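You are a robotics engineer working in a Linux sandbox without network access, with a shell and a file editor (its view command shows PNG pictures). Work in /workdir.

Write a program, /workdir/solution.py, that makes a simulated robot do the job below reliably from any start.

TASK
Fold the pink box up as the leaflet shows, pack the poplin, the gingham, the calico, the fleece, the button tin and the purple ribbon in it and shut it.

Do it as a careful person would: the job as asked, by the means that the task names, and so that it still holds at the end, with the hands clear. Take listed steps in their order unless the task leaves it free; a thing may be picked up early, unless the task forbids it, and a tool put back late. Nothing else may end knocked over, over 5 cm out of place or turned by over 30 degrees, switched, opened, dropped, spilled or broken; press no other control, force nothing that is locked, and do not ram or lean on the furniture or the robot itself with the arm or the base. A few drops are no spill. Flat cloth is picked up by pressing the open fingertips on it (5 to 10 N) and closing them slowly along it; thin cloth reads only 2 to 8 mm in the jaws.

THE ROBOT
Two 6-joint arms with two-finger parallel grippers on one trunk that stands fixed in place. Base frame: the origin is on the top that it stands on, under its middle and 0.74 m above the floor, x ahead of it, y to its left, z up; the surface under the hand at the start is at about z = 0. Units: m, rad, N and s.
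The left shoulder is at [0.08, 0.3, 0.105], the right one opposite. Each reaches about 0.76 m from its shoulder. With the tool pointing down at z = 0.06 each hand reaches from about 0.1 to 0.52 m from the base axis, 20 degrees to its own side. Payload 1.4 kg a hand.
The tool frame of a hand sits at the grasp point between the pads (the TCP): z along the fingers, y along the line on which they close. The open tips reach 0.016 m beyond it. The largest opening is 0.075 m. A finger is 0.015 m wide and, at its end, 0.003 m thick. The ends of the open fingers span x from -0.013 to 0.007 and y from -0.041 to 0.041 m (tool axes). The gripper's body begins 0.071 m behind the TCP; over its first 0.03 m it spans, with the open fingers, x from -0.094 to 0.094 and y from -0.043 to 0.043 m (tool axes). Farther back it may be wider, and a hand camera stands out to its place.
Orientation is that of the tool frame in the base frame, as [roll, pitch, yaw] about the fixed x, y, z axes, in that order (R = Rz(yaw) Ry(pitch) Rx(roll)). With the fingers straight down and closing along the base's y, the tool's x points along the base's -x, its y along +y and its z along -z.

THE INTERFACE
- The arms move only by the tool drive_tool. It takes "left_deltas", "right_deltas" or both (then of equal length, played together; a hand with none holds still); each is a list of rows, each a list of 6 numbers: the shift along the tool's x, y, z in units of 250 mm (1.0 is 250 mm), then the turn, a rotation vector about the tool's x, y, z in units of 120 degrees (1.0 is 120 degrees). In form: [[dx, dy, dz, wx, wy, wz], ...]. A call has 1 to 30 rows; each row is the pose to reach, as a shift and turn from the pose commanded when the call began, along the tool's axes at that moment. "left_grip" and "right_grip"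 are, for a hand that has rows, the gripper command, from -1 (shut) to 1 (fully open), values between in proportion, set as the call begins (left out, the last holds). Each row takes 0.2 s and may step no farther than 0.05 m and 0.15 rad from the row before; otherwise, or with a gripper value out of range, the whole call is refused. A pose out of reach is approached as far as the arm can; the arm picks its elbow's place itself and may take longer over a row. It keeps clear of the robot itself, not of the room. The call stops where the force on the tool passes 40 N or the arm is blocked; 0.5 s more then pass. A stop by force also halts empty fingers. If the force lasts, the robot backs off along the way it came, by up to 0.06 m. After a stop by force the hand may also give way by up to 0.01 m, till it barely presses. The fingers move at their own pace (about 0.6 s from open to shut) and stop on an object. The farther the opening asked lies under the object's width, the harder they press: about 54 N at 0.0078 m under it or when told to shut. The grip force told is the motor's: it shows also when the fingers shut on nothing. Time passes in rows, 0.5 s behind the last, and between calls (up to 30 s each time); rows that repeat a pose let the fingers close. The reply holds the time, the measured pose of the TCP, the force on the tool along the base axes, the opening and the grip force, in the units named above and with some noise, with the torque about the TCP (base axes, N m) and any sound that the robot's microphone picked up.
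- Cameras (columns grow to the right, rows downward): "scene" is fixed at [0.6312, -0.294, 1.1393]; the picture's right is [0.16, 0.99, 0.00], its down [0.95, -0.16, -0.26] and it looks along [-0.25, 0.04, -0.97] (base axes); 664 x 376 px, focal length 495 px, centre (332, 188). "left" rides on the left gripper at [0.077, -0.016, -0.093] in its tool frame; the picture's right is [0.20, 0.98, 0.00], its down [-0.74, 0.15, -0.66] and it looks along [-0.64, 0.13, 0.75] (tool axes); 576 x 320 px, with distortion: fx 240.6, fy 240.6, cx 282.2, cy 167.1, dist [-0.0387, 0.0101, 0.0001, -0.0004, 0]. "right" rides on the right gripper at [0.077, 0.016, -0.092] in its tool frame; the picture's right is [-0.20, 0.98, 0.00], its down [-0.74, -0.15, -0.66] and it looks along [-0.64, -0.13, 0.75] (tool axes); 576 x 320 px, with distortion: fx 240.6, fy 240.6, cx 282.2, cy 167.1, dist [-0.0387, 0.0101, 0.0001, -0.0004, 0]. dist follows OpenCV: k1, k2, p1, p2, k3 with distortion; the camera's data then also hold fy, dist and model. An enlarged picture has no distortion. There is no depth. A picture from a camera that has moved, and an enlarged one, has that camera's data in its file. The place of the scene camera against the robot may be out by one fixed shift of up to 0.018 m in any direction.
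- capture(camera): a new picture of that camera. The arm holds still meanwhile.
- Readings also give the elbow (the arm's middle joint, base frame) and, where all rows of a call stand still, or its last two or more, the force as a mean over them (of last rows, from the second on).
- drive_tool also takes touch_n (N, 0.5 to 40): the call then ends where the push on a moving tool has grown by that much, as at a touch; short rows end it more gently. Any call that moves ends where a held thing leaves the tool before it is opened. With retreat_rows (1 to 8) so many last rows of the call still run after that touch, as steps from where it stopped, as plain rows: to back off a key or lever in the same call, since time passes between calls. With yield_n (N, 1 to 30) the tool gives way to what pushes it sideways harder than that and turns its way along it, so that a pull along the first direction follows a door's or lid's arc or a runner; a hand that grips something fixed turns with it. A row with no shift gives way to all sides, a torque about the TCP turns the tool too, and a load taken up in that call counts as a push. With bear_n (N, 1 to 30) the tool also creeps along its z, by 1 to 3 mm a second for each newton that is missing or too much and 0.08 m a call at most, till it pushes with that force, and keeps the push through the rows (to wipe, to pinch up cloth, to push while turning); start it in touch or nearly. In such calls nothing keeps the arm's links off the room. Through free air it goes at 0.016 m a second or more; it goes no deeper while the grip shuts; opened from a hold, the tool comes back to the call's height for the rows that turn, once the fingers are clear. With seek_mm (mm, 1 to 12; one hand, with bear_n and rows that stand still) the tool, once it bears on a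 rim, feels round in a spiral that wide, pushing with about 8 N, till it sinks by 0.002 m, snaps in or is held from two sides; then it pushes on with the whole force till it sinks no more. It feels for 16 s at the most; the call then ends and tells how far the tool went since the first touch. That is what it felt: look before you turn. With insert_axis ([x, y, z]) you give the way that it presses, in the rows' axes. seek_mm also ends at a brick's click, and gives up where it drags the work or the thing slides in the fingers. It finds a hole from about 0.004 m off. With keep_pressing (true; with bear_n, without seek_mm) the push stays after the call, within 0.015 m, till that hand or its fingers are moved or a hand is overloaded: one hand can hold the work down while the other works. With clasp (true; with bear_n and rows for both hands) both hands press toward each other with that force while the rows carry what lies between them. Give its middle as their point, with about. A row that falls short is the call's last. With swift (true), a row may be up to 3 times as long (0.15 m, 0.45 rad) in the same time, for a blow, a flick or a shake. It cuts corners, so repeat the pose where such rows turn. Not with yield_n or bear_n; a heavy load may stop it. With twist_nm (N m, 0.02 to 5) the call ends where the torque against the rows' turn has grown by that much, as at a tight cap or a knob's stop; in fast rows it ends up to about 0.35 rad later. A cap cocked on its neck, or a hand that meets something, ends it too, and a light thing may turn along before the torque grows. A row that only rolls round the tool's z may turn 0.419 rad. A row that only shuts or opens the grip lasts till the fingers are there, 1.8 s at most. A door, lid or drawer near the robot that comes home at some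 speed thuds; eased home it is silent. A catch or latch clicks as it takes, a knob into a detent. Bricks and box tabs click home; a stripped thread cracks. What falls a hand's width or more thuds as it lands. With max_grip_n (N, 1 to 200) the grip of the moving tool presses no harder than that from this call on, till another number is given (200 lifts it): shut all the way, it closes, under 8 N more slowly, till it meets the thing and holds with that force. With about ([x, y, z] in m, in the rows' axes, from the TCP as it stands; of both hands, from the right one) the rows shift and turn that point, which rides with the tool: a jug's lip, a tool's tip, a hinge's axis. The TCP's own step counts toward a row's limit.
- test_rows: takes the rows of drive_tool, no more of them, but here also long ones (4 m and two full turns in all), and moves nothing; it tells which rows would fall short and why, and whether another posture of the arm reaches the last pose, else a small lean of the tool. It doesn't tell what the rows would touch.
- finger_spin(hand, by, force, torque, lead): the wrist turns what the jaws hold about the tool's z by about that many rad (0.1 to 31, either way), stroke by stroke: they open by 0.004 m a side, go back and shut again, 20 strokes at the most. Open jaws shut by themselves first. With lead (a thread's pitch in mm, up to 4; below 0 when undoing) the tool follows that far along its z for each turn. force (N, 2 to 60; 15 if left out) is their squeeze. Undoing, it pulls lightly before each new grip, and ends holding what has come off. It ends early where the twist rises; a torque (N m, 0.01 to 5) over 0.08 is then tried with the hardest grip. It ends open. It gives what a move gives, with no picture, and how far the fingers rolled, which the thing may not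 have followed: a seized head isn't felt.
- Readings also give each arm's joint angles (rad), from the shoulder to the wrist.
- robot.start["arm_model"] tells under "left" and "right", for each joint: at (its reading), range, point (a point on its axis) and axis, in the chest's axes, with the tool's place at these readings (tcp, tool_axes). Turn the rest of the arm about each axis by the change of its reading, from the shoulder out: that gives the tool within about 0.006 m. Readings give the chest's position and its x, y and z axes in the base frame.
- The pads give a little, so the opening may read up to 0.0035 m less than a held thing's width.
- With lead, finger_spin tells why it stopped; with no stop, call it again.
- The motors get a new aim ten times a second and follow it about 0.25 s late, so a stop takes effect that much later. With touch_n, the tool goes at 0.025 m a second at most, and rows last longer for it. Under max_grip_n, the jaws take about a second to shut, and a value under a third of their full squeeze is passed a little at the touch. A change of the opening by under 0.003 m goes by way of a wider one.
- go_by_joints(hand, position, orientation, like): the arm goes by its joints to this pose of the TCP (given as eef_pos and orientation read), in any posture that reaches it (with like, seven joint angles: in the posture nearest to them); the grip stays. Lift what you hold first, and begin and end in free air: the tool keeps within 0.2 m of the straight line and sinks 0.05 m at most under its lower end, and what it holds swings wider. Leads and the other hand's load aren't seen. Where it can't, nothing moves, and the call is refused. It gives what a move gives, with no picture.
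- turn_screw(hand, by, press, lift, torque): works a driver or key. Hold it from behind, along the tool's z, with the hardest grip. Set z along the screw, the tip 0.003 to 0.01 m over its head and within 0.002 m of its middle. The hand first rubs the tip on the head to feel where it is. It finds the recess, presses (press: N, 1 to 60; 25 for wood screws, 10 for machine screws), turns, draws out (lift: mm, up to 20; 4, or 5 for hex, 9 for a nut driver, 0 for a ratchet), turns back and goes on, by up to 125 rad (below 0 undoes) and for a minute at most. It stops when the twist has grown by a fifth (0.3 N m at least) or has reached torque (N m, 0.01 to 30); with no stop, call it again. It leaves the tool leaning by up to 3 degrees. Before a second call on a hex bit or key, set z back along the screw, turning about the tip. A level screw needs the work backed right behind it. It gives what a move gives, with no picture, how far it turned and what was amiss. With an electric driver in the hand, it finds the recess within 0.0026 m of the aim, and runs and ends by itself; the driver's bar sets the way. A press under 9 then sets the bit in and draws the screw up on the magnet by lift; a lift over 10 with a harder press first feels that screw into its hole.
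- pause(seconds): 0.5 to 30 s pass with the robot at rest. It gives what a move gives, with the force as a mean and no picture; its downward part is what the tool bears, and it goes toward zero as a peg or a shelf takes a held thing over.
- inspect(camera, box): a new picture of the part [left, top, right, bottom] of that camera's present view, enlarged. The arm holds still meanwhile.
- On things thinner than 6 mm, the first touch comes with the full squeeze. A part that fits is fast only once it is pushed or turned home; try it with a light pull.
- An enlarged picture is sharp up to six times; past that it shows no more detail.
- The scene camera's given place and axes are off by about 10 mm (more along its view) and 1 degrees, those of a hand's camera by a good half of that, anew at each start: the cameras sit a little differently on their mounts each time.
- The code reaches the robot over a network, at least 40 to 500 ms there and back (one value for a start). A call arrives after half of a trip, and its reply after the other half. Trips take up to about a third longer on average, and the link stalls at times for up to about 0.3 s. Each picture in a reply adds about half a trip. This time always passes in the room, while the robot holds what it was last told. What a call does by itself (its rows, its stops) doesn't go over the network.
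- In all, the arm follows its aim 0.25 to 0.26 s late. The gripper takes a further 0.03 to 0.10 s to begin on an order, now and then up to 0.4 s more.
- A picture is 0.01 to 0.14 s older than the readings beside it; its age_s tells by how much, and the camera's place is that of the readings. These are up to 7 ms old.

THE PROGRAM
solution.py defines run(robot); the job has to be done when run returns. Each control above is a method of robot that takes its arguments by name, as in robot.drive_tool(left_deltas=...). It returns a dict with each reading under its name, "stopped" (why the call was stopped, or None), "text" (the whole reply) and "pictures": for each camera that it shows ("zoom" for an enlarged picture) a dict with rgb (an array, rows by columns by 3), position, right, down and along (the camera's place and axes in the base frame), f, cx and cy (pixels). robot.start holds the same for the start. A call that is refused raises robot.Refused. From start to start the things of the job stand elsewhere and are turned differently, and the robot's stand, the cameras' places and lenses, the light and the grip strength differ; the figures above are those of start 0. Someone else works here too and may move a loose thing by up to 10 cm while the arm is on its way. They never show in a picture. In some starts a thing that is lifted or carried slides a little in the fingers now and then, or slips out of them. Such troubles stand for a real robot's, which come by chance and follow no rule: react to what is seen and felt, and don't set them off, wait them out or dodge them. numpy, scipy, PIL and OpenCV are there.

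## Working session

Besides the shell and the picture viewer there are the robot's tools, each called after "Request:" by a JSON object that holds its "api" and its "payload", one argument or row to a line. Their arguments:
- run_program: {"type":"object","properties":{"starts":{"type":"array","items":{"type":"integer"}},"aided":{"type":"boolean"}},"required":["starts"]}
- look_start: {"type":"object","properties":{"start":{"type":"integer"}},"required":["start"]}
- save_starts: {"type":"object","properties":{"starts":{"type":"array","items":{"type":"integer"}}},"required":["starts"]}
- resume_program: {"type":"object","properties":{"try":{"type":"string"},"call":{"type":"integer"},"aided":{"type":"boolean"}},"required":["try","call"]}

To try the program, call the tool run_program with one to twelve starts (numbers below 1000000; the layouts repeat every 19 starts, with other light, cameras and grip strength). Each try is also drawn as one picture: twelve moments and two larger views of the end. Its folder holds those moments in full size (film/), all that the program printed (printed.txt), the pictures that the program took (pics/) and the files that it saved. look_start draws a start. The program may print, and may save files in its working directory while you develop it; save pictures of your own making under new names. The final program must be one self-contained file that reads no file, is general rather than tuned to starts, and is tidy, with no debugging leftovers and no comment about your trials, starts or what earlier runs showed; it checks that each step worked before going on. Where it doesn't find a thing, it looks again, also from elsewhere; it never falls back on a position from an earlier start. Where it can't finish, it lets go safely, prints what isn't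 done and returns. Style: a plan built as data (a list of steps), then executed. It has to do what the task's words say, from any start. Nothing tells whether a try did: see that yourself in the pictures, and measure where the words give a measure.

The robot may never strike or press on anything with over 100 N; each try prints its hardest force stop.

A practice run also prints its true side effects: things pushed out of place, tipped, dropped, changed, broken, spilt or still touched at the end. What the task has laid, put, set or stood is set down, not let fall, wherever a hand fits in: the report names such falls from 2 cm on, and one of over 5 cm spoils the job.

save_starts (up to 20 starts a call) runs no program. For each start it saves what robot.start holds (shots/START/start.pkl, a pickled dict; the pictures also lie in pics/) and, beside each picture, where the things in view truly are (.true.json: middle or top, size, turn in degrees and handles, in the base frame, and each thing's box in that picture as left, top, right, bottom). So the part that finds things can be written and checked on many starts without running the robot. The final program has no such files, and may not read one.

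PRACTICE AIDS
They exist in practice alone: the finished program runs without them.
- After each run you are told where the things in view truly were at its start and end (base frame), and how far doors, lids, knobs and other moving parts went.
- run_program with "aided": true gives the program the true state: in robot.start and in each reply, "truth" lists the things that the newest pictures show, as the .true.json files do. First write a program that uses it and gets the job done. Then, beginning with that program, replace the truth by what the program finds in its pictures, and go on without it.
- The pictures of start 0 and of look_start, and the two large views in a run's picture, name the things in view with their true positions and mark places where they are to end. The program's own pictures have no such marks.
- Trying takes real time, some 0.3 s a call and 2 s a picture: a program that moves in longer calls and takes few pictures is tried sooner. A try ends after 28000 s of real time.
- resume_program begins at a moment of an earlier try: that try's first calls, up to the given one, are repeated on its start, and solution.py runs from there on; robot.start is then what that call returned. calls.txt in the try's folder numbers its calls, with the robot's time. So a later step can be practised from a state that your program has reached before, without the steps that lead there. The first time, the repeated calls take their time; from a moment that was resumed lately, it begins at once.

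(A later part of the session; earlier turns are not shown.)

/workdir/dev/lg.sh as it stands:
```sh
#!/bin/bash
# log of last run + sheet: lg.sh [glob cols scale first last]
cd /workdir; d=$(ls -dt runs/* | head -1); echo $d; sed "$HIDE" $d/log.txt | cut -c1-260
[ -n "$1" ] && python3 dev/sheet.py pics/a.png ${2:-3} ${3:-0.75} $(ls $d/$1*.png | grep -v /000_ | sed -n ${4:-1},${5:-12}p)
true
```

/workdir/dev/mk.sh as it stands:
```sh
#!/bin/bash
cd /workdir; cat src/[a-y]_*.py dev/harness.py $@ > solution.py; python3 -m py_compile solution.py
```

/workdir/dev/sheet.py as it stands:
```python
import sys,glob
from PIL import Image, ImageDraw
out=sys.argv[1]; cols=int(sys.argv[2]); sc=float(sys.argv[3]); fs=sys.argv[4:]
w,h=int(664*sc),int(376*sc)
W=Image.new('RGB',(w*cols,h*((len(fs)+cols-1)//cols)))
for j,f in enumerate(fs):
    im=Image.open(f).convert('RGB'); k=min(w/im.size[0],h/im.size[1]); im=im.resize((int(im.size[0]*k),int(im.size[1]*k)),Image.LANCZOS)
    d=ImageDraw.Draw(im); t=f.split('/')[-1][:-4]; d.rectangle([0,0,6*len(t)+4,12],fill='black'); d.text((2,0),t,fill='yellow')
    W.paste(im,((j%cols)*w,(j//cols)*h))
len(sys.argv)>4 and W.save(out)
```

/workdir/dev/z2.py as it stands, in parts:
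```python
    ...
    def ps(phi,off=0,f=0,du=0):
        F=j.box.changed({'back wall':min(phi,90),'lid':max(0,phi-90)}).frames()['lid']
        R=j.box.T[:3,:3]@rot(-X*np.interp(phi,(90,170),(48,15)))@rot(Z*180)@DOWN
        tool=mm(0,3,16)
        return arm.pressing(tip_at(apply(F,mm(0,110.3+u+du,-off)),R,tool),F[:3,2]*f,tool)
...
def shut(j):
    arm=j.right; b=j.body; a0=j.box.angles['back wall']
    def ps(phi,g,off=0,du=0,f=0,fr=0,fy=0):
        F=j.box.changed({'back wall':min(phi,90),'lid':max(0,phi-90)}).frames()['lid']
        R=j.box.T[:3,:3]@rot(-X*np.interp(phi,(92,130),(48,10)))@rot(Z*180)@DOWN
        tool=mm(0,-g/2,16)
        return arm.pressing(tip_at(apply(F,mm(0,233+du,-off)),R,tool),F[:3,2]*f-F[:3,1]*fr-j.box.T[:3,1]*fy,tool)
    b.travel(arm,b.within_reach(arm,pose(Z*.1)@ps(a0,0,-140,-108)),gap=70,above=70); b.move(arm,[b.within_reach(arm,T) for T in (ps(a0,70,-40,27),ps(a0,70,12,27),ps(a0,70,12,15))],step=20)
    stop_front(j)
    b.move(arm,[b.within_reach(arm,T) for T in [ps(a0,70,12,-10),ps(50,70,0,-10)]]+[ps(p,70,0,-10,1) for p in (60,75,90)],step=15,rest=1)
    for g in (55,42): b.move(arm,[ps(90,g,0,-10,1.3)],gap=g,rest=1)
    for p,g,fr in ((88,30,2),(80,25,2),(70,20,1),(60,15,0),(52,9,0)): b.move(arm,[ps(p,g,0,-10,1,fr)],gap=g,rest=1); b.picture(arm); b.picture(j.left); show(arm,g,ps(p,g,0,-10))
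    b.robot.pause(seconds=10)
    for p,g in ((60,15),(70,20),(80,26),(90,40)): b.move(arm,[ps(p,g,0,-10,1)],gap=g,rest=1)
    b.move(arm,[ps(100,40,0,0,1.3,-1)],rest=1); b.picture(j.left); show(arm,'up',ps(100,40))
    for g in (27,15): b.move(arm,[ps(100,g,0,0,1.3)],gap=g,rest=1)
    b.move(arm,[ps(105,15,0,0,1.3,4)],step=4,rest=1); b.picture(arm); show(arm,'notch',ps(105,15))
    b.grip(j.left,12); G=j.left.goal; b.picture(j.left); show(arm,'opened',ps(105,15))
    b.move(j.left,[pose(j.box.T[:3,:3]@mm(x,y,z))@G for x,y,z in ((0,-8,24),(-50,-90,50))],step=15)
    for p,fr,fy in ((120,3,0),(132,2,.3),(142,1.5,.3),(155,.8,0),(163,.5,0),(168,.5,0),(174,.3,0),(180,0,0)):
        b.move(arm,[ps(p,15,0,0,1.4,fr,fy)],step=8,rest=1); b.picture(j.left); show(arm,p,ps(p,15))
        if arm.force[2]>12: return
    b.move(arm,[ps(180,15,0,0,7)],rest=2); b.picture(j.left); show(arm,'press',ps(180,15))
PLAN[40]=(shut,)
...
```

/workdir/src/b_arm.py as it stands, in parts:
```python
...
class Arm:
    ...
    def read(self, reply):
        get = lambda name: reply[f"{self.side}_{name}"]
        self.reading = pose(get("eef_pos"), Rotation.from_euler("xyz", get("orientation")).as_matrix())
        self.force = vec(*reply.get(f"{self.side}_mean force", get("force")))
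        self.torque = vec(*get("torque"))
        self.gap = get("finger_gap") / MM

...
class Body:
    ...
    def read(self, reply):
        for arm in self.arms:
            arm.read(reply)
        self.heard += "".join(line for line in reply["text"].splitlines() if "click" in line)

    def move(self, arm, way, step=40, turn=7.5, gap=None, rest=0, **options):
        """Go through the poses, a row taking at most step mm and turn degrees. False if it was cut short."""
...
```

```bash
cd /workdir && cat src/e_calibrate.py src/f_job.py dev/harness.py
```

```text
# ---------------------------------------------------------------- finding the blank, calibrating the arms

MAP_CORNER, MAP_SIZE, MAP_CELL = vec(-0.25, -0.95), np.array([300, 400]), 4 * MM
FINGER_APEX = mm((6.4, 39.3, 15.5), (6.4, -39.3, 15.5))


def find_blank(scene):
    """The flat blank's pose in the scene camera's picture, and the share of it that shows."""
    evidence = scene.from_above(1.0 * scene.pink - 2.0 * scene.green, MAP_CORNER, MAP_SIZE, MAP_CELL)
    half, middle = 62, mm(0, 60, 0)
    best = (-np.inf, None)
    for yaw in range(0, 360, 2):
        shape = np.zeros((2 * half + 1,) * 2, np.float32)
        for panel in PANELS.values():
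            corners = ((panel.outline - middle) @ rot(Z * yaw).T)[:, :2] / MAP_CELL + half
            cv2.fillPoly(shape, [np.int32(16 * corners)], 1, shift=4)
        _, score, _, cell = cv2.minMaxLoc(cv2.matchTemplate(evidence, shape / shape.sum(), cv2.TM_CCORR))
        if score > best[0]:
            best = (score, flat(*(MAP_CORNER + (vec(*cell) + half) * MAP_CELL), yaw) @ pose(-middle))
    return best[1], best[0]


def calibration_poses(arm, T, count):
    """Safe and very different postures from which the hand's camera sees most of the flat blank."""
    rim = apply(T, np.vstack([panel.outline for panel in PANELS.values()]))
    postures = []
    for x, y, z, yaw, roll, lean in itertools.product(
            (0.27, 0.35, 0.43), rim[:, 1].mean() + vec(-0.16, -0.08, 0, 0.08, 0.16, 0.24), (0.09, 0.14),
            range(-175, 126, 25), (-40, -20, 0, 20, 40), (-40, -20, 0, 25)):
        P = pose((x, y, z), rot(Z * yaw) @ rot(-Y * lean) @ rot(X * roll) @ DOWN)
        local = apply(inv(P @ arm.mount), rim)
        u, v = (local[:, :2] / np.maximum(local[:, 2:], 1e-3)).T
        hull = apply(P, HAND_HULL)
        shown = np.mean((abs(u) < 1.1) & (v > -0.65) & (v < 0.3))
        if shown > 0.35 and (hull.min(0) > (0.19, -0.65, 0.055)).all() and arm.slack(P) > 0.08:
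            postures.append((-shown, *arm.joints(P)))
    if len(postures) < count:
        raise Failed("the blank cannot be looked at from enough sides")
    postures = np.array(sorted(postures))[:8 * count, 1:]
    chosen = [postures[norm(postures - postures.mean(0)).argmax()]]
    while len(chosen) < count:
        chosen.append(postures[norm(postures[:, None] - chosen).min(1).argmax()])
    tour = [arm.joints(arm.goal)]
    while chosen:
        tour.append(chosen.pop(norm(chosen - tour[-1]).argmin()))
    return [arm.true_pose(q) for q in tour[1:]]


def roughly_placed(pictures, T):
    """The blank's pose, shifted to where one hand's pictures agree with it best."""
    for size in (20, 7):
        T = max((pose(size * mm(a, b, 0)) @ T for a in range(-2, 3) for b in range(-2, 3)),
                key=lambda P: Box(P).agreement(pictures))
    return T


def camera_over_blank(picture, T):
    """The camera's pose in the flat blank's frame, and a matrix that weighs errors of that pose."""
    blank = Box(np.eye(4))
    guess = inv(T) @ picture.camera

    def agreement(camera):
        picture.camera = camera
        return blank.agreement([picture])

    for size in (3, 1):
        guess = max((guess @ pose(R=rot(size * vec(a, b, 0))) for a in range(-2, 3) for b in range(-2, 3)), key=agreement)
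    picture.camera = guess
    for reach in (20, 14, 10, 6, 4, 4):
        _, points, planes = blank.outline_matches(picture, reach)
        if len(points) < 70:
            return None
        local = apply(inv(picture.camera), points)
        fit = least_squares(lambda x: (apply(inv(pose(x[:3] * MM, rot(x[3:]))), local) * planes).sum(1),
                            np.zeros(6), loss="cauchy", f_scale=reach / 5)
        picture.camera = picture.camera @ pose(fit.x[:3] * MM, rot(fit.x[3:]))
    if np.mean(abs(fit.fun) < 0.7) < 0.8:
        return None
    spread = 0.25 * np.linalg.inv(fit.jac.T @ fit.jac + 1e-6 * np.eye(6)) + np.diag([0.4 ** 2] * 3 + [0.12 ** 2] * 3)
    return picture.camera, np.linalg.cholesky(np.linalg.inv(spread)).T


def scene_camera(picture, T):
    """The scene camera's pose, corrected so that it sees the flat blank where the hands found it."""
    blank = Box(find_blank(picture)[0]).fitted([picture], {}, 5)
    given = picture.camera = T @ inv(blank.T) @ picture.camera
    _, points, planes = Box(T).outline_matches(picture, 4)
    moved = lambda x: pose(x[:3] * MM) @ turned(T[:3, 3], x[3:]) @ given
    misfit = lambda x: np.r_[(apply(inv(moved(x)), points) * planes).sum(1), x / vec(10, 10, 30, 1, 1, 1)]
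    return moved(least_squares(misfit, np.zeros(6), loss="cauchy", f_scale=0.5).x)


def finger_apexes(pictures, mount):
    """The pixels of the two open fingertips, which stand still in all pictures of a hand's camera."""
    light = np.exp(np.percentile([picture.light for picture in pictures], 70, axis=0))
    local = apply(inv(mount), FINGER_APEX)
    apexes = []
    for u, v in np.int32(pictures[0].centre + pictures[0].f * local[:, :2] / local[:, 2:]):
        patch = cv2.resize(light[v - 40:v + 50, u - 45:u + 45], None, fx=4, fy=4, interpolation=cv2.INTER_CUBIC)
        labels = cv2.connectedComponents(np.uint8(patch < (np.percentile(patch, 3) + np.median(patch)) / 2))[1]
        rows, columns = np.nonzero(labels == np.bincount(labels[labels > 0]).argmax())
        apexes.append(vec(u - 45, v - 40) + vec(columns[rows < rows.min() + 12].mean(), rows.min()) / 4 - 0.375)
    return np.array(apexes)


def fit_arm(arm, pictures, T):
    """Fit the arm's base, joint offsets and camera mount to its pictures of the flat blank, lying at T."""
    apexes = finger_apexes(pictures, arm.mount)
    rough = roughly_placed(pictures, T)
    sights = [(picture.joints + arm.sag(picture.joints), camera_over_blank(picture, rough)) for picture in pictures]
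    sights = [(q, inv(T @ found[0]), found[1]) for q, found in sights if found]
    if len(sights) < 0.6 * len(pictures):
        raise Failed(f"the {arm.side} camera does not find the blank")
    spread = vec(30, 30, 8, 0.5, 1.5, 3, 0.01, 0.7, 0.7, 3, 3, 3, 8, 8, 8, 0.5, 0.5, 0.5)

    def unpack(x):
        return (pose(x[:3] * MM) @ turned(T[:3, 3], x[3:6]), x[6:12] * DEG,
                pose(x[12:15] * MM) @ arm.mount @ pose(R=rot(x[15:])))

    def misfit(x):
        base, offset, mount = unpack(x)
        errors = [(weight, seen @ base @ arm.chain(q + offset)[2] @ mount) for q, seen, weight in sights]
        local = apply(inv(mount), FINGER_APEX)
        tips = pictures[0].centre + pictures[0].f * local[:, :2] / local[:, 2:] - apexes
        return np.concatenate([weight @ np.r_[E[:3, 3] / MM, rotvec(E[:3, :3])] for weight, E in errors]
                              + [tips.ravel() / 0.6, x / spread])

    fit = least_squares(misfit, np.zeros(18), x_scale=spread)
    fit = least_squares(misfit, fit.x, x_scale=spread, loss="cauchy", f_scale=2.5)
    if np.mean(abs(fit.fun) < 3) < 0.85:
        raise Failed(f"the {arm.side} camera's pictures of the blank disagree")
    arm.base, arm.offset, arm.mount = unpack(fit.x)
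    arm.goal = arm.true_pose(arm.solve(arm.command))
    return fit


# ---------------------------------------------------------------- the job

class Job:
    def __init__(self, robot):
        self.body = Body(robot)
        self.left, self.right = self.body.arms
        self.home = {arm.side: arm.joints(arm.goal) for arm in self.body.arms}
        self.box = None

    def park(self, arm):
        q = self.home[arm.side] + vec(-0.9 if arm is self.right else 0, 0, 0, 0, 0, 0)
        self.body.travel(arm, arm.true_pose(q), above=90)

    def calibrate(self):
        body = self.body
        T, share = find_blank(body.picture())
        for arm, count in ((self.right, 12), (self.left, 9)):
            pictures = []
            for P in calibration_poses(arm, T, count):
                body.travel(arm, P, above=50, gap=OPEN)
                pictures.append(body.picture(arm))
            if arm is self.right:
                T = roughly_placed(pictures, T)
            fit = fit_arm(arm, pictures, T)
            log(arm.side, (len(fit.fun) - 22) // 6, fit.x, np.sqrt(np.mean(fit.fun ** 2)), fit.fun[-22:-18])
            self.park(arm)
        body.scene_camera = scene_camera(body.picture(), T)
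        self.box = Box(T)

    # ---- looking

    def look(self, arm, doubt=None, moved=10):
        picture = self.body.picture(arm)
        self.box = self.box.fitted([picture], doubt or {}, moved)
        return picture

    # ---- poses on the box

    def on_panel(self, box, name, along, depth, lean, flip, lift=0):
        """The hand with a panel between its pads, the tips depth mm from the crease and along mm along it."""
        panel = PANELS[name]
        R = axes_along(-panel.way, flip * panel.axis) @ rot(-Y * lean)
        point = panel.crease + (along * panel.axis + depth * panel.way) * MM
        return pose(Z * lift * MM) @ box.frames()[name] @ tip_at(point, R)

    @staticmethod
    def choose(arm, options, way, enough=0.15):
        """The first option whose way the arm follows with ease, or else the one that suits it best."""
        rated = []
        for option in options:
            rated.append((min(arm.slack(T) for T in way(option)), option))
            if rated[-1][0] > enough:
                break
        slack, option = max(rated, key=lambda entry: entry[0])
        if slack < 0.01:
            raise Failed(f"the work is out of the {arm.side} arm's reach")
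        return option

    def pin(self, point, force=6):
        """Hold the box down with the left hand's fingertips on a point of it."""
        arm, point = self.left, apply(self.box.T, point)
        out = unit((point - arm.foot) * vec(1, 1, 0))
        at = lambda lean, z: tip_at(point + Z * z * MM, axes_along(out * np.tan(lean * DEG) - Z, -out))
        way = lambda lean: [at(lean, 60), at(lean, 15)] + [arm.pressing(at(lean, 0), -Z * f) for f in (0, force / 2, force)]
        way = way(self.choose(arm, range(10, 46, 2), way))
        self.body.travel(arm, way[0], gap=0)
        self.body.move(arm, way[1:], step=20, rest=1)
        self.unpin_way = way[::-1]

    def unpin(self):
        self.body.move(self.left, self.unpin_way, step=25)
        self.park(self.left)


import builtins, pickle, glob, os, traceback
np.set_printoptions(precision=2,suppress=True,linewidth=220)
def log(*a):
    with open('log.txt','a') as f: builtins.print(*[round(float(x),2) if isinstance(x,(float,np.floating)) else x for x in a],file=f)
AB={'left side':'LS','right side':'RS','left front ear':'LFE','right front ear':'RFE','front wall':'FW','wall top':'WT','inner wall':'IW','left back ear':'LBE','right back ear':'RBE','back wall':'BW','lid':'LID','left wing':'LW','right wing':'RW','flap':'FL'}
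TN={'left wing':'left lid wing','right wing':'right lid wing','flap':'lid flap'}
class Spy:
    n=0; truth={}; fresh=set(); job=None; k=0
    def __init__(s,robot): s.r=robot; s.start=robot.start; s.Refused=robot.Refused
    def __getattr__(s,k):
        def f(**kw):
            r=getattr(s.r,k)(**kw); Spy.n+=1
            if k=='drive_tool': Spy.fresh=set()
            if r.get('truth'): Spy.truth={**Spy.truth,**{t['name']:t for t in r['truth']}}; Spy.fresh|={t['name'] for t in r['truth']}
            if r.get('stopped'): log('STOP',Spy.n,r['stopped'][:150])
            for l in r['text'].split('\n'):
                if 'out of reach' in l or 'sound' in l or 'click' in l or 'thud' in l: log('NOTE',Spy.n,l[:200])
            return r
        return f
def tang(n):
    k='pink box '+TN.get(n,n); return Spy.truth[k]['now'] if k in Spy.fresh else None
def tr():
    t=Spy.truth.get('pink box'); s='T[%s %s %s]'%(t['centre'],t['yaw'],t['tilt']) if t and 'pink box' in Spy.fresh else ''
    return s+''.join(' %s%.0f'%(a,tang(n)) for n,a in AB.items() if tang(n) is not None and abs(tang(n))>1.5)
def est(b):
    return 'E[%s %.1f %s]'%(b.T[:3,3]*1e3,yaw_of(b.T),getattr(b,'support',''))+''.join(' %s%.0f'%(a,b.angles[n])+('~%.0f'%b.doubt[n] if getattr(b,'doubt',{}).get(n,0)>1.5 else '') for n,a in AB.items() if abs(b.angles[n])>1.5)
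def show(arm,tag='',T=None):
    B=Spy.job.box.T; T=arm.goal if T is None else T
    log(tag,arm.side[0],'tip',np.round(apply(inv(B)@arm.now,TIP)*1e3,1),'err',np.round(B[:3,:3].T@(apply(arm.now,TIP)-apply(T,TIP))*1e3,1),np.round(B[:3,:3].T@rotvec(arm.now[:3,:3]@T[:3,:3].T),1),'F',np.round(B[:3,:3].T@arm.force,1),'M',np.round(B[:3,:3].T@arm.torque,2),'gap %.1f'%arm.gap,tr())
def draw(box,pic,tag=''):
    im=np.ascontiguousarray(np.clip(pic.rgb,0,255).astype(np.uint8)[...,::-1]); fr=box.frames()
    for n,p in PANELS.items():
        c=in_front(pic.camera,apply(fr[n],p.outline))
        if len(c)>2: cv2.polylines(im,[np.int32(16*pic.project(c)[0])],True,(255,0,0),1,cv2.LINE_AA,4)
    return im
_fitted=Box.fitted
def _fit(self,pictures,doubt,moved=10,**k):
    b=_fitted(self,pictures,doubt,moved,**k); log(' fit',Spy.n,est(b),'|',tr())
    for i,p in enumerate(pictures): cv2.imwrite('fit_%04d_%d.png'%(Spy.n,i),draw(b,p))
    pickle.dump(dict(T=self.T,angles=self.angles,doubt=doubt,moved=moved,k=k,pics=[dict(rgb=np.clip(p.rgb+.5,0,255).astype(np.uint8),f=p.f,cx=p.centre[0]+.5,cy=p.centre[1]+.5,position=p.camera[:3,3],right=p.camera[:3,0],down=p.camera[:3,1],along=p.camera[:3,2]) for p in pictures],truth={n:tang(n) for n in AB},out=(b.T,b.angles)),open('fit_%04d.pkl'%Spy.n,'wb'))
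    return b
Box.fitted=_fit
_slack=Arm.slack
def why(arm,Ts): log('# why',[(round(float(arm.slack(T)),2),int(np.argmin(np.minimum(arm.joints(T)-JOINT_LOW,JOINT_HIGH-arm.joints(T))))+1) for T in Ts])
def checkpoint(job,i,name):
    robot=job.body.robot; r=robot.pause(seconds=0.5); job.body.robot=None
    pickle.dump((i,Spy.n,Spy.truth,flatten(job)),open('state_%s_%s.pkl'%(r['clock'],r['right_eef_pos'][0]),'wb')); job.body.robot=robot
    log('== done',i,name,'call',Spy.n,'t',r['clock'])
def flatten(job):
    d={k:v for k,v in job.__dict__.items() if k not in('body','left','right','box')}
    return d,job.left.__dict__,job.right.__dict__,job.box.__dict__,{k:v for k,v in job.body.__dict__.items() if k not in('left','right','arms','robot')}
def restore(robot):
    fs=sorted(glob.glob('/workdir/runs/*/state_*.pkl'),key=lambda f:(abs(float(f.split('state_')[1].split('_')[0])-robot.start['clock'])+100*abs(float(f[:-4].split('_')[-1])-robot.start['right_eef_pos'][0]),-os.path.getmtime(f)))
    i,Spy.n,Spy.truth,(d,l,r,b,bd)=pickle.load(open(fs[0],'rb')); log('resumed',fs[0][14:],robot.start['clock'])
    def mk(c,d): o=c.__new__(c); o.__dict__.update(d); return o
    job=mk(Job,d); job.left,job.right,job.box,job.body=mk(Arm,l),mk(Arm,r),mk(Box,b),mk(Body,bd)
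    job.body.robot=robot; job.body.left,job.body.right=job.body.arms=job.left,job.right
    return job,i+1
def run(robot):
    robot=Spy(robot)
    job,first=restore(robot) if robot.start.get('clock',0)>1 else (Job(robot),0)
    Spy.job=job
    try:
        for i,step in enumerate(PLAN):
            if i>=(globals().get('FIRST') or first if first else 0):
                execute(job,step) if 'execute' in globals() else step[0](job,*step[1:])
                checkpoint(job,i,getattr(step[0],'__name__',step[0]))
    except Exception: log('Trace',' < '.join('%s:%s'%(f.name,f.line[:70]) for f in traceback.extract_tb(__import__('sys').exc_info()[2])[:0:-1]),'\n',traceback.format_exc().splitlines()[-1])
```

```bash
cd /workdir && HIDE='s/ \(FW\|WT\|IW\|.FE\)[0-9]\S*//g;/^#/d;/^ \[/d;s/ M \[[^]]*\]//' dev/lg.sh 'pics/*' 4 0.5 1 24
```

```text
runs/045_start15
resumed 043_start15/state_954.4_0.4556.pkl 954.4
hold l tip [101.8 -38.   27.1] err [-0.1 -0.   1.6] [ 0.1  0.4 -0.1] F [ 2.3 -0.2  0.4] gap 2.1 T[[0.352, -0.171, 0.003] 155.0 1] RS89 LW89 RW88 FL88
30 r tip [ -1.4  69.5 162.5] err [-1.5  1.1 -1.4] [ 0.4  0.  -0. ] F [-0.5  0.2  1.2] gap 29.7 T[[0.352, -0.17, 0.002] 155.0 0] LS90 RS89 RBE89 BW84 LID7 LW89 RW88 FL92
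25 r tip [ -0.5  88.3 161.2] err [-0.5 -2.7  1.5] [-0.9  0.2  0.1] F [0.3 0.2 0.6] gap 25.1 T[[0.352, -0.17, 0.002] 155.0 0] RS89 RBE89 BW78 LID7 LW89 RW88 FL103
20 r tip [  0.3 112.9 156.6] err [ 0.3 -5.2  5.9] [-1.9  0.1 -0.2] F [-0.3  0.3  2. ] gap 20.0 T[[0.352, -0.17, 0.002] 155.0 0] RS89 RBE89 BW70 LID5 LW89 RW88 FL115
15 r tip [  0.9 136.  149.2] err [ 0.9 -7.6 11.7] [-2.7 -0.1 -0.9] F [-0.5  1.1  3.3] gap 15.2 T[[0.352, -0.17, 0.002] 155.0 0] RS89 RBE89 LID5 LW89 RW88 FL128
9 r tip [  1.3 156.8 134.3] err [ 1.3 -6.2 11.1] [-2.4 -0.2 -0.9] F [-0.2  2.2  3.8] gap 8.7 T[[0.352, -0.17, 0.002] 155.0 0] RS89 RBE89 LID3 LW89 RW88 FL157
up r tip [ -0.4  34.7 175.7] err [-0.4 -1.8  1.6] [-1.6  0.4  0.2] F [ 0.4  1.  -0.8] gap 40.0 T[[0.353, -0.169, 0.002] 156.0 0] RS89 RBE90 LID10 RW88 FL94
notch r tip [ -0.9  37.1 162. ] err [-0.9  2.  -1.5] [ 0.3 -0.4 -0.5] F [0.4 0.6 2.4] gap 15.2 T[[0.353, -0.169, 0.002] 156.0 0] RS89 RBE90 BW91 LID14 LW89 RW88 FL98
opened r tip [ -0.9  37.  162. ] err [-0.9  1.9 -1.5] [ 0.3 -0.4 -0.5] F [0.4 0.5 2.5] gap 15.2 T[[0.353, -0.169, 0.002] 156.0 0] RS89 RBE90 BW91 LID14 LW89 RW88 FL98
120 r tip [ -0.7   6.5 148.6] err [-0.8  2.  -1.2] [ 0.1  0.1 -0.4] F [0.4 0.7 1.6] gap 15.2 T[[0.353, -0.169, 0.002] 156.0 0] RS89 RBE90 BW91 LID29 LW89 RW88 FL98
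132 r tip [ -0.5 -15.2 132.7] err [-0.5  1.5 -1. ] [-0.  -0.  -0.3] F [0.2 1.  1. ] gap 15.2 T[[0.353, -0.169, 0.002] 156.0 0] LS90 RS89 BW91 LID41 LW89 RW88 FL98
142 r tip [ -0.4 -29.  118.7] err [-0.4  2.5  0.4] [ 0.2  0.1 -0.1] F [-0.3  0.3  1.3] gap 15.0 T[[0.353, -0.169, 0.002] 156.0 0] LS90 RS89 BW91 LID50 LW89 RW88 FL94
155 r tip [ -0.4 -43.3  94.7] err [-0.4  3.  -0.1] [ 0.4  0.1 -0.1] F [-0.3  0.2  1.6] gap 15.0 T[[0.353, -0.169, 0.002] 156.0 0] LS90 RS89 BW91 LID64 LW89 RW88 FL94
163 r tip [ -0.5 -49.8  79.5] err [-0.5  2.9  0.7] [ 0.2 -0.2 -0.2] F [-0.2  0.5  1.3] gap 15.0 T[[0.353, -0.169, 0.002] 156.0 0] LS90 RS89 BW91 LID71 LW89 RW88 FL94
168 r tip [ -0.7 -51.9  70. ] err [-0.7  3.6  1.5] [ 0.1 -0.2 -0.2] F [-0.6  0.3  3.6] gap 15.0 T[[0.353, -0.169, 0.002] 156.0 0] LS90 RS89 BW91 LID76 LW89 RW88 FL94
174 r tip [ -0.6 -52.3  69.6] err [-0.6  5.3 13.7] [ 0.  -0.1 -0.2] F [-2.   1.  10.2] gap 15.0 T[[0.353, -0.169, 0.002] 156.0 0] LS90 RS89 BW91 LID76 LW89 RW88 FL94
180 r tip [ -0.2 -52.9  68.4] err [-0.3  5.6 25.4] [-0.7  0.5 -0.2] F [-1.6  2.4 14.5] gap 15.0 T[[0.353, -0.169, 0.002] 156.0 0] LS90 RS89 BW91 LID76 LW89 RW88 FL94
== done 40 <lambda> call 566 t 1047.9
free T[[0.375, -0.117, 0.002] 156.0 0] RS89 RBE89 BW71 LID56 LW89 RW88 FL93
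30 s T[[0.376, -0.116, 0.002] 156.0 0] RS89 RBE88 BW71 LID56 LW89 RW88 FL93
== done 41 let call 576 t 1086.5
```

View /workdir/pics/a.png

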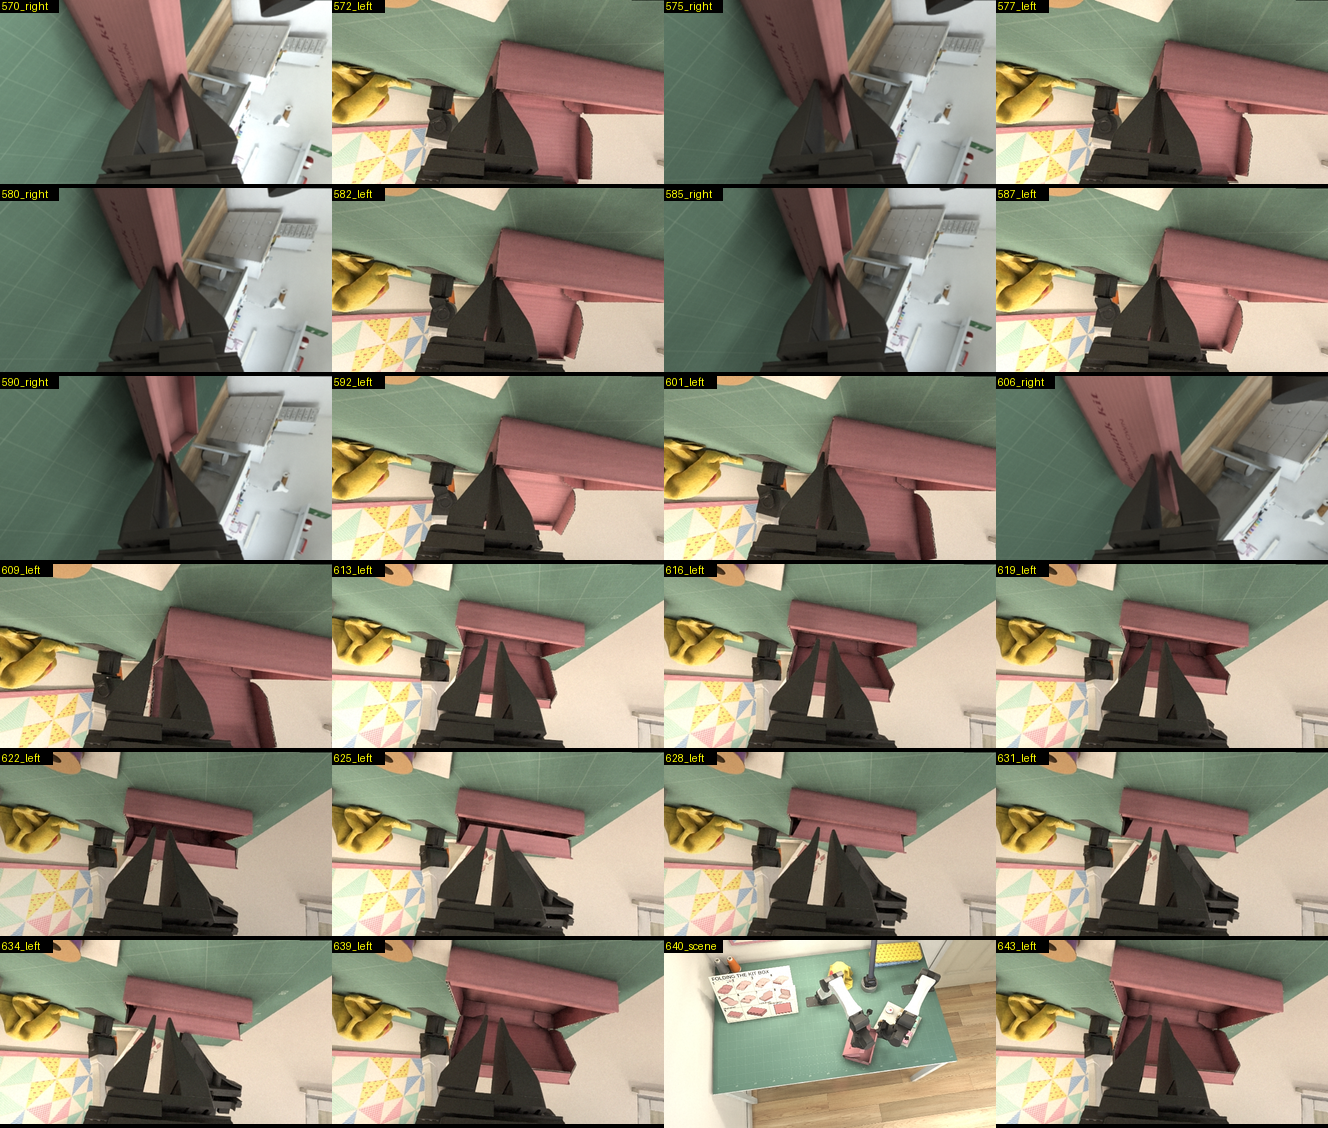

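```bash
cd /workdir && sed -i 's/(60,15,0),(52,9,0)):/(60,15,0),(52,9,0),(48,5,0)):/; s/b.robot.pause(seconds=10)$/b.robot.pause(seconds=20)/; s/if arm.force\[2\]>12: return/if arm.force[2]>9: return/' dev/z2.py && dev/mk.sh dev/y[1-6].py dev/z[12].py && python3 dev/dry.py 043 490 | tail -3
```

```text
# stop (42, 1) [-0.94  0.33  1.87  0.38  0.59  0.98] [ 0.37  0.65 -0.67]
== done 40 <lambda> call 574 t 1044.9
== done 41 let call 584 t 1079.5
```

Request:
{"api": "resume_program", "payload": {
  "try": "043_start15",
  "call": 490,
  "aided": true
}}

```text
start 15: the program ran to its end; ended at 1095 s after 85 calls; force stops 0; side effects: kit box lid is still touched; kit box flap is still touched; picture: runs/046_start15/film.png
truly, at the start (base frame, m): pink box middle [0.313, -0.298, 0.002], turned 84.0 degrees; poplin middle [0.279, 0.215, 0.016], turned -35.0 degrees; gingham middle [0.367, 0.146, 0.016], turned -40.0 degrees; calico middle [0.231, 0.153, 0.016], turned -41.0 degrees; fleece middle [0.32, 0.084, 0.016], turned -36.0 degrees; button tin middle [0.189, 0.087, 0.017], turned -38.0 degrees; purple ribbon middle [0.268, 0.026, 0.017], turned -38.0 degrees; pink box front wall middle [0.404, -0.308, 0.002], turned to -0.0 degrees (shut 90.0, open 0.0); pink box wall top middle [0.426, -0.311, 0.002], turned to -0.0 degrees (shut 90.0, open 0.0); pink box inner wall middle [0.448, -0.313, 0.002], turned to 0.0 degrees (shut 90.0, open 0.0); pink box right front ear middle [0.418, -0.188, 0.002], turned to 0.0 degrees (shut 90.0, open 0.0); pink box left front ear middle [0.391, -0.429, 0.002], turned to 0.0 degrees (shut 90.0, open 0.0); pink box right side middle [0.326, -0.178, 0.002], turned to 0.0 degrees (shut 90.0,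 open 0.0); pink box left side middle [0.299, -0.418, 0.002], turned to 0.0 degrees (shut 90.0, open 0.0); pink box back wall middle [0.222, -0.288, 0.002], turned to -0.0 degrees (shut 90.0, open 0.0); pink box right back ear middle [0.236, -0.168, 0.002], turned to 0.0 degrees (shut 90.0, open 0.0)
truly, at the end (base frame, m): pink box middle [0.416, -0.059, 0.035], turned 155.0 degrees; poplin middle [0.278, 0.216, 0.016], turned -34.0 degrees; pink box inside top [0.415, -0.06, 0.037], turned 155.0 degrees; gingham middle [0.366, 0.147, 0.016], turned -39.0 degrees; calico middle [0.23, 0.154, 0.016], turned -40.0 degrees; button tin middle [0.188, 0.088, 0.017], turned -37.0 degrees; purple ribbon middle [0.267, 0.028, 0.017], turned -37.0 degrees; pink box lid middle [0.377, -0.139, 0.171], turned to 3.2 degrees (shut 90.0, open 0.0); pink box lid flap middle [0.375, -0.141, 0.225], turned to 145.3 degrees (shut 90.0, open 0.0); pink box right side middle [0.327, -0.008, 0.052], turned to 88.6 degrees (shut 90.0, open 0.0); pink box right back ear middle [0.321, -0.072, 0.084], turned to 88.4 degrees (shut 90.0, open 0.0); pink box right lid wing middle [0.295, -0.085, 0.176], turned to 88.3 degrees (shut 90.0, open 0.0); pink box back wall middle [0.386, -0.121, 0.087], turned to 47.0 degrees (shut 90.0, open 0.0); pink box wall top middle [0.449, 0.012, 0.039], turned to 82.0 degrees (shut 90.0, open 0.0); pink box inner wall middle [0.444, 0.001, 0.024], turned to 96.8 degrees (shut 90.0, open 0.0); pink box left lid wing middle [0.471, -0.168, 0.177], turned to 89.1 degrees (shut 90.0, open 0.0)
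truly, parts that move: pink box front wall turns from 90 (shut) to 0 (open) degrees: -0 at the start, -0 to 89.3 on the way, 89.3 at the end; pink box wall top turns from 90 (shut) to 0 (open) degrees: -0 at the start, -0 to 82 on the way, 82 at the end; pink box inner wall turns from 90 (shut) to 0 (open) degrees: 0 at the start, 0 to 97 on the way, 96.8 at the end; pink box right front ear turns from 90 (shut) to 0 (open) degrees: 0 at the start, 0 to 0 on the way, 0 at the end; pink box left front ear turns from 90 (shut) to 0 (open) degrees: 0 at the start, 0 to 89.5 on the way, 89.5 at the end; pink box right side turns from 90 (shut) to 0 (open) degrees: 0 at the start, 0 to 90.8 on the way, 88.6 at the end; pink box left side turns from 90 (shut) to 0 (open) degrees: 0 at the start, 0 to 89.8 on the way, 89.8 at the end; pink box back wall turns from 90 (shut) to 0 (open) degrees: -0 at the start, -0 to 90.6 on the way, 47 at the end
```

```bash
cd /workdir && HIDE='s/ \(FW\|WT\|IW\|.FE\)[0-9]\S*//g;/^#/d;/^ \[/d;s/ M \[[^]]*\]//' dev/lg.sh 'pics/*' 4 0.5 19 30
```

```text
runs/046_start15
resumed 043_start15/state_954.4_0.4556.pkl 954.4
hold l tip [101.3 -38.   26.6] err [-0.6  0.   1.1] [0.2 0.5 0.2] F [ 1.5  0.2 -0.1] gap 2.1 T[[0.352, -0.171, 0.003] 155.0 1] RS89 LW89 RW88 FL88
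30 r tip [ -1.7  69.6 162.6] err [-1.8  1.2 -1.3] [0.3 0.2 0. ] F [-0.4  0.2  1. ] gap 29.7 T[[0.352, -0.171, 0.002] 155.0 0] LS90 RS88 RBE89 BW84 LID7 LW89 RW88 FL90
25 r tip [ -0.3  88.5 161.1] err [-0.3 -2.5  1.4] [-1.   0.1  0.1] F [0.1 0.4 0.9] gap 25.3 T[[0.352, -0.171, 0.002] 155.0 0] RS88 RBE89 BW78 LID6 LW89 RW88 FL102
20 r tip [  0.6 112.6 156.9] err [ 0.6 -5.5  6.2] [-1.9  0.  -0.4] F [-0.5  0.9  2.3] gap 20.0 T[[0.352, -0.17, 0.002] 155.0 0] RS88 RBE89 BW70 LID6 LW89 RW88 FL114
15 r tip [  1.1 136.  149.2] err [ 1.1 -7.6 11.8] [-2.6 -0.  -0.8] F [-0.5  1.2  3.5] gap 15.2 T[[0.353, -0.17, 0.002] 155.0 0] RS88 RBE89 LID5 LW89 RW88 FL127
STOP 520 stopped in row 2 (right hand): the held thing left the tool; the commanded pose is now the measured one
9 r tip [  0.2 159.7 131.9] err [ 0.2 -3.3  8.7] [-1.5  0.7 -0.7] F [0.7 0.4 0.2] gap 9.9 T[[0.353, -0.17, 0.002] 156.0 0] RS89 RBE89 LW89 RW88 FL167
STOP 525 stopped in row 2 (right hand): the held thing left the tool; the commanded pose is now the measured one
5 r tip [ -1.2 172.7 119.8] err [-1.2  0.3  4.9] [ 0.1  0.8 -0.3] F [0.2 0.5 0.1] gap 5.7 T[[0.354, -0.168, 0.002] 156.0 0] RS89 LW89 RW88 FL168
up r tip [ -0.4  35.5 176.2] err [-0.4 -0.9  2.1] [-0.9  0.7  0.4] F [ 0.7  0.9 -0.5] gap 40.5 T[[0.355, -0.168, 0.002] 156.0 0] RS89 RBE90 LID9 RW88 FL100
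notch r tip [ -0.5  37.2 160.2] err [-0.5  2.  -3.2] [ 1.  -0.2 -0.2] F [0.1 0.7 2.4] gap 15.4 T[[0.355, -0.168, 0.002] 156.0 0] RS89 RBE90 LID13 LW89 RW88 FL113
opened r tip [ -0.5  37.2 160.2] err [-0.5  2.  -3.2] [ 1.  -0.2 -0.2] F [-0.   0.6  2.6] gap 15.4 T[[0.355, -0.168, 0.002] 156.0 0] RS89 RBE90 LID13 LW89 RW88 FL113
120 r tip [  0.1  10.  146.1] err [ 0.   5.5 -3.7] [ 1.8 -0.3 -0.4] F [-0.2  1.4  1.8] gap 15.4 T[[0.393, -0.091, 0.002] 154.0 0] RS89 LID8 LW89 RW88 FL152
132 r tip [  0.2 -12.2 132.2] err [ 0.1  4.5 -1.5] [ 1.1  0.2 -0.4] F [0.3 1.6 1.5] gap 15.2 T[[0.399, -0.083, 0.002] 154.0 0] RS89 LID8 LW89 RW88 FL158
142 r tip [  0.2 -25.6 120.8] err [0.2 5.9 2.6] [ 1.2  0.2 -0.2] F [-0.8  1.3  3.3] gap 15.2 T[[0.401, -0.08, 0.002] 154.0 0] RS89 LID8 LW89 RW88 FL161
155 r tip [ -1.8 -40.6  96.8] err [-1.8  5.8  2.1] [ 1.3  0.2 -0.5] F [-0.6  1.4  2.3] gap 15.2 T[[0.419, -0.055, 0.002] 154.0 0] RS89 RBE88 BW72 LID7 LW89 RW88 FL150
163 r tip [ -2.5 -44.   89.7] err [-2.5  8.6 10.9] [ 1.   0.3 -0.6] F [-1.9  1.8  8.4] gap 15.0 T[[0.421, -0.053, 0.002] 154.0 0] RS89 RBE88 BW71 LID7 LW89 RW88 FL147
168 r tip [ -2.5 -44.2  88.9] err [-2.5 11.3 20.4] [ 0.8  0.6 -0.8] F [-3.4  3.  13.5] gap 15.2 T[[0.421, -0.052, 0.002] 154.0 0] RS89 RBE88 BW70 LID8 LW89 RW88 FL146
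== done 40 <lambda> call 565 t 1056.5
free T[[0.416, -0.059, 0.035] 155.0 27] RS89 RBE88 BW47 LID3 LW89 RW88 FL145
30 s T[[0.416, -0.059, 0.035] 155.0 27] RS89 RBE88 BW47 LID3 LW89 RW88 FL145
== done 41 let call 575 t 1095.1
```

View /workdir/pics/a.png

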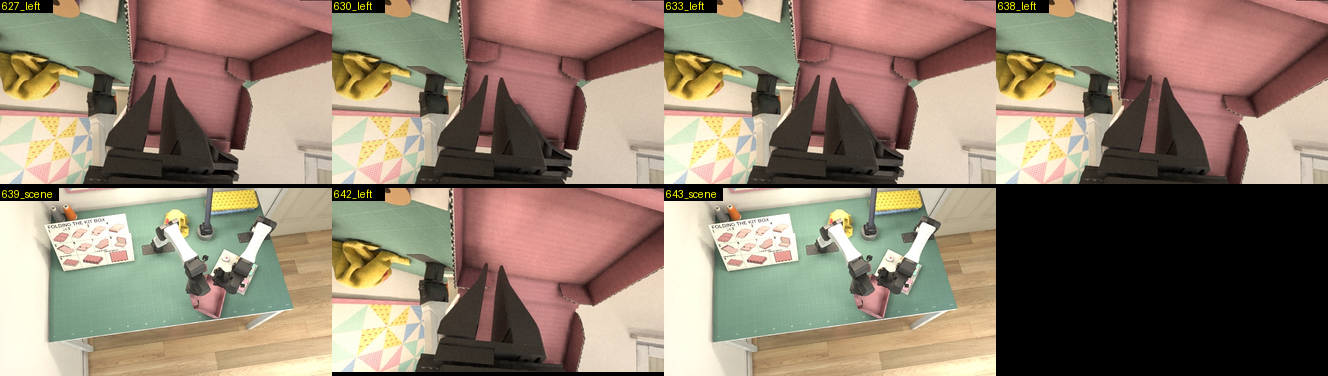

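```bash
cd /workdir && python3 - <<'E'
import re
s=open('dev/z2.py').read()
s=s.replace("for g in (27,15): b.move(arm,[ps(100,g,0,0,1.3)],gap=g,rest=1)","for g in (27,15,8): b.move(arm,[ps(104,g,0,4,.8)],gap=g,rest=1)")
s=s.replace("ps(105,15,0,0,1.3,4)],step=4","ps(109,8,0,4,1,5)],step=4").replace("ps(105,15)","ps(109,8,0,4)")
s=s.replace("((120,3,0),(132,2,.3)","((120,4,0),(132,2.5,.3)").replace("ps(p,15,0,0,1.4,fr,fy)","ps(p,8,0,4,1.4,fr,fy)").replace("ps(p,15))","ps(p,8,0,4))").replace("ps(180,15,0,0,7)","ps(180,8,0,4,7)").replace("ps(180,15))","ps(180,8,0,4))")
open('dev/z2.py','w').write(s)
E
dev/mk.sh dev/y[1-6].py dev/z[12].py && python3 dev/dry.py 043 490 | tail -2
```

```text
== done 40 <lambda> call 575 t 1046.0
== done 41 let call 585 t 1080.6
```

Request:
{"api": "resume_program", "payload": {
  "try": "043_start15",
  "call": 490,
  "aided": true
}}

```text
start 15: the program ran to its end; ended at 1103 s after 95 calls; force stops 0; side effects: kit box flap is still touched; picture: runs/047_start15/film.png
truly, at the start (base frame, m): pink box middle [0.313, -0.298, 0.002], turned 84.0 degrees; poplin middle [0.279, 0.215, 0.016], turned -35.0 degrees; gingham middle [0.367, 0.146, 0.016], turned -40.0 degrees; calico middle [0.231, 0.153, 0.016], turned -41.0 degrees; fleece middle [0.32, 0.084, 0.016], turned -36.0 degrees; button tin middle [0.189, 0.087, 0.017], turned -38.0 degrees; purple ribbon middle [0.268, 0.026, 0.017], turned -38.0 degrees; pink box front wall middle [0.404, -0.308, 0.002], turned to -0.0 degrees (shut 90.0, open 0.0); pink box wall top middle [0.426, -0.311, 0.002], turned to -0.0 degrees (shut 90.0, open 0.0); pink box inner wall middle [0.448, -0.313, 0.002], turned to 0.0 degrees (shut 90.0, open 0.0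); pink box right front ear middle [0.418, -0.188, 0.002], turned to 0.0 degrees (shut 90.0, open 0.0); pink box left front ear middle [0.391, -0.429, 0.002], turned to 0.0 degrees (shut 90.0, open 0.0); pink box right side middle [0.326, -0.178, 0.002], turned to 0.0 degrees (shut 90.0, open 0.0); pink box left side middle [0.299, -0.418, 0.002], turned to 0.0 degrees (shut 90.0, open 0.0); pink box back wall middle [0.222, -0.288, 0.002], turned to -0.0 degrees (shut 90.0, open 0.0); pink box right back ear middle [0.236, -0.168, 0.002], turned to 0.0 degrees (shut 90.0, open 0.0)
truly, at the end (base frame, m): pink box middle [0.357, -0.163, 0.002], turned 156.0 degrees; poplin middle [0.279, 0.215, 0.016], turned -35.0 degrees; gingham middle [0.367, 0.146, 0.016], turned -40.0 degrees; calico middle [0.231, 0.153, 0.016], turned -41.0 degrees; button tin middle [0.189, 0.087, 0.017], turned -38.0 degrees; purple ribbon middle [0.268, 0.026, 0.017], turned -38.0 degrees; pink box lid flap middle [0.375, -0.123, 0.091], turned to 100.9 degrees (shut 90.0, open 0.0); pink box lid middle [0.35, -0.18, 0.073], turned to 68.7 degrees (shut 90.0, open 0.0); pink box wall top middle [0.385, -0.1, 0.041], turned to 82.5 degrees (shut 90.0, open 0.0); pink box inner wall middle [0.384, -0.104, 0.022], turned to 96.3 degrees (shut 90.0, open 0.0); pink box front wall middle [0.387, -0.097, 0.021], turned to 89.3 degrees (shut 90.0, open 0.0); pink box right lid wing middle [0.264, -0.132, 0.061], turned to 88.3 degrees (shut 90.0, open 0.0); pink box left lid wing middle [0.442, -0.211, 0.061], turned to 89.1 degrees (shut 90.0, open 0.0); pink box right side middle [0.265, -0.121, 0.021], turned to 89.3 degrees (shut 90.0, open 0.0); pink box left side middle [0.45, -0.204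, 0.021], turned to 89.7 degrees (shut 90.0, open 0.0); pink box back wall middle [0.327, -0.23, 0.021], turned to 81.9 degrees (shut 90.0, open 0.0)
truly, parts that move: pink box front wall turns from 90 (shut) to 0 (open) degrees: -0 at the start, -0 to 89.3 on the way, 89.3 at the end; pink box wall top turns from 90 (shut) to 0 (open) degrees: -0 at the start, -0 to 82.5 on the way, 82.5 at the end; pink box inner wall turns from 90 (shut) to 0 (open) degrees: 0 at the start, 0 to 97 on the way, 96.3 at the end; pink box right front ear turns from 90 (shut) to 0 (open) degrees: 0 at the start, 0 to 0 on the way, 0 at the end; pink box left front ear turns from 90 (shut) to 0 (open) degrees: 0 at the start, 0 to 89.5 on the way, 89.5 at the end; pink box right side turns from 90 (shut) to 0 (open) degrees: 0 at the start, 0 to 90.8 on the way, 89.3 at the end; pink box left side turns from 90 (shut) to 0 (open) degrees: 0 at the start, 0 to 89.8 on the way, 89.7 at the end; pink box back wall turns from 90 (shut) to 0 (open) degrees: -0 at the start, -0 to 90.7 on the way, 81.9 at the end
```

```bash
cd /workdir && HIDE='s/ \(FW\|WT\|IW\|.FE\)[0-9]\S*//g;/^#/d;/^ \[/d;s/ M \[[^]]*\]//' dev/lg.sh 'pics/*' 4 0.5 19 30 | tail -n +10
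```

```text
STOP 525 stopped in row 2 (right hand): the held thing left the tool; the commanded pose is now the measured one
5 r tip [ -0.1 173.5 118.9] err [-0.1  1.2  4.1] [ 0.5  0.4 -0.1] F [-0.3  0.5  0.2] gap 5.5 T[[0.354, -0.169, 0.002] 156.0 0] RS89 LW89 RW88 FL169
up r tip [ -0.9  35.2 175.5] err [-0.9 -1.3  1.3] [-1.3  0.4  0.4] F [ 0.6  1.1 -1. ] gap 40.5 T[[0.354, -0.169, 0.002] 156.0 0] RS89 RBE90 LID10 RW88 FL102
notch r tip [ -1.3  30.9 161.6] err [-1.3  2.5 -0.9] [ 0.2 -0.2 -0.7] F [0.1 0.1 4.6] gap 8.7 T[[0.354, -0.169, 0.002] 156.0 0] RS89 RBE90 BW91 LID19 LW89 RW88 FL105
opened r tip [ -1.3  30.9 161.6] err [-1.3  2.5 -0.9] [ 0.2 -0.2 -0.7] F [-0.4 -0.2  4.6] gap 8.7 T[[0.354, -0.169, 0.002] 156.0 0] RS89 RBE90 BW91 LID19 LW89 RW88 FL105
120 r tip [ -1.1   5.5 150.1] err [-1.1 -0.3 -1.9] [ 0.1  0.1 -0.4] F [-0.2 -0.1  3.1] gap 8.7 T[[0.354, -0.169, 0.002] 156.0 0] RS89 RBE90 BW91 LID32 LW89 RW88 FL104
132 r tip [ -0.5 -16.2 134.4] err [-0.5 -0.3 -1.7] [-0.3  0.2 -0.3] F [0.5 0.4 1.3] gap 8.5 T[[0.354, -0.169, 0.002] 156.0 0] LS90 RS89 BW91 LID43 LW89 RW88 FL103
142 r tip [  0.3 -30.3 119.4] err [ 0.3  1.  -0.6] [ 0.2 -0.1 -0.1] F [0.1 0.3 1.1] gap 8.5 T[[0.354, -0.169, 0.002] 156.0 0] LS90 RS89 BW91 LID52 LW89 RW88 FL102
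155 r tip [  0.5 -44.3  96.4] err [0.5 2.2 0.6] [ 0.2 -0.2 -0.2] F [-0.3  0.5  1.4] gap 8.5 T[[0.354, -0.169, 0.002] 156.0 0] LS90 RS89 BW91 LID64 LW89 RW88 FL101
163 r tip [  0.6 -51.2  79.8] err [0.6 1.8 0.4] [ 0.4 -0.2 -0. ] F [-0.9 -0.2  1.7] gap 8.5 T[[0.354, -0.169, 0.002] 156.0 0] LS90 RS89 BW91 LID72 LW89 RW88 FL101
168 r tip [  0.  -53.2  70.6] err [0.  2.7 1.9] [0.2 0.  0. ] F [-0.3  0.   1.3] gap 8.5 T[[0.354, -0.169, 0.002] 156.0 0] LS90 RS89 BW91 LID76 LW89 RW88 FL101
174 r tip [  0.  -56.   56.9] err [-0.   2.1  1.2] [0.3 0.  0. ] F [-0.5  0.3  1. ] gap 8.5 T[[0.354, -0.169, 0.002] 156.0 0] LS90 RS89 BW91 LID82 LW89 RW88 FL101
180 r tip [  0.3 -57.2  43.6] err [0.3 1.8 1.2] [ 0.3  0.1 -0. ] F [-0.3  0.3  1.6] gap 8.5 T[[0.354, -0.169, 0.002] 156.0 0] LS90 RS89 BW91 LID89 LW89 RW88 FL101
press r tip [ -0.3 -54.5  35.2] err [-0.3  4.5 -7.2] [ 1.6  0.2 -0.1] F [-0.2 -0.2  2.6] gap 8.5 T[[0.353, -0.17, 0.002] 156.0 0] LS90 RS89 BW91 LID92 LW89 RW88 FL101
== done 40 <lambda> call 575 t 1064.2
free T[[0.357, -0.163, 0.002] 156.0 0] LS90 RS89 RBE89 BW82 LID69 LW89 RW88 FL101
30 s T[[0.357, -0.163, 0.002] 156.0 0] LS90 RS89 RBE89 BW82 LID69 LW89 RW88 FL101
== done 41 let call 585 t 1102.6
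```

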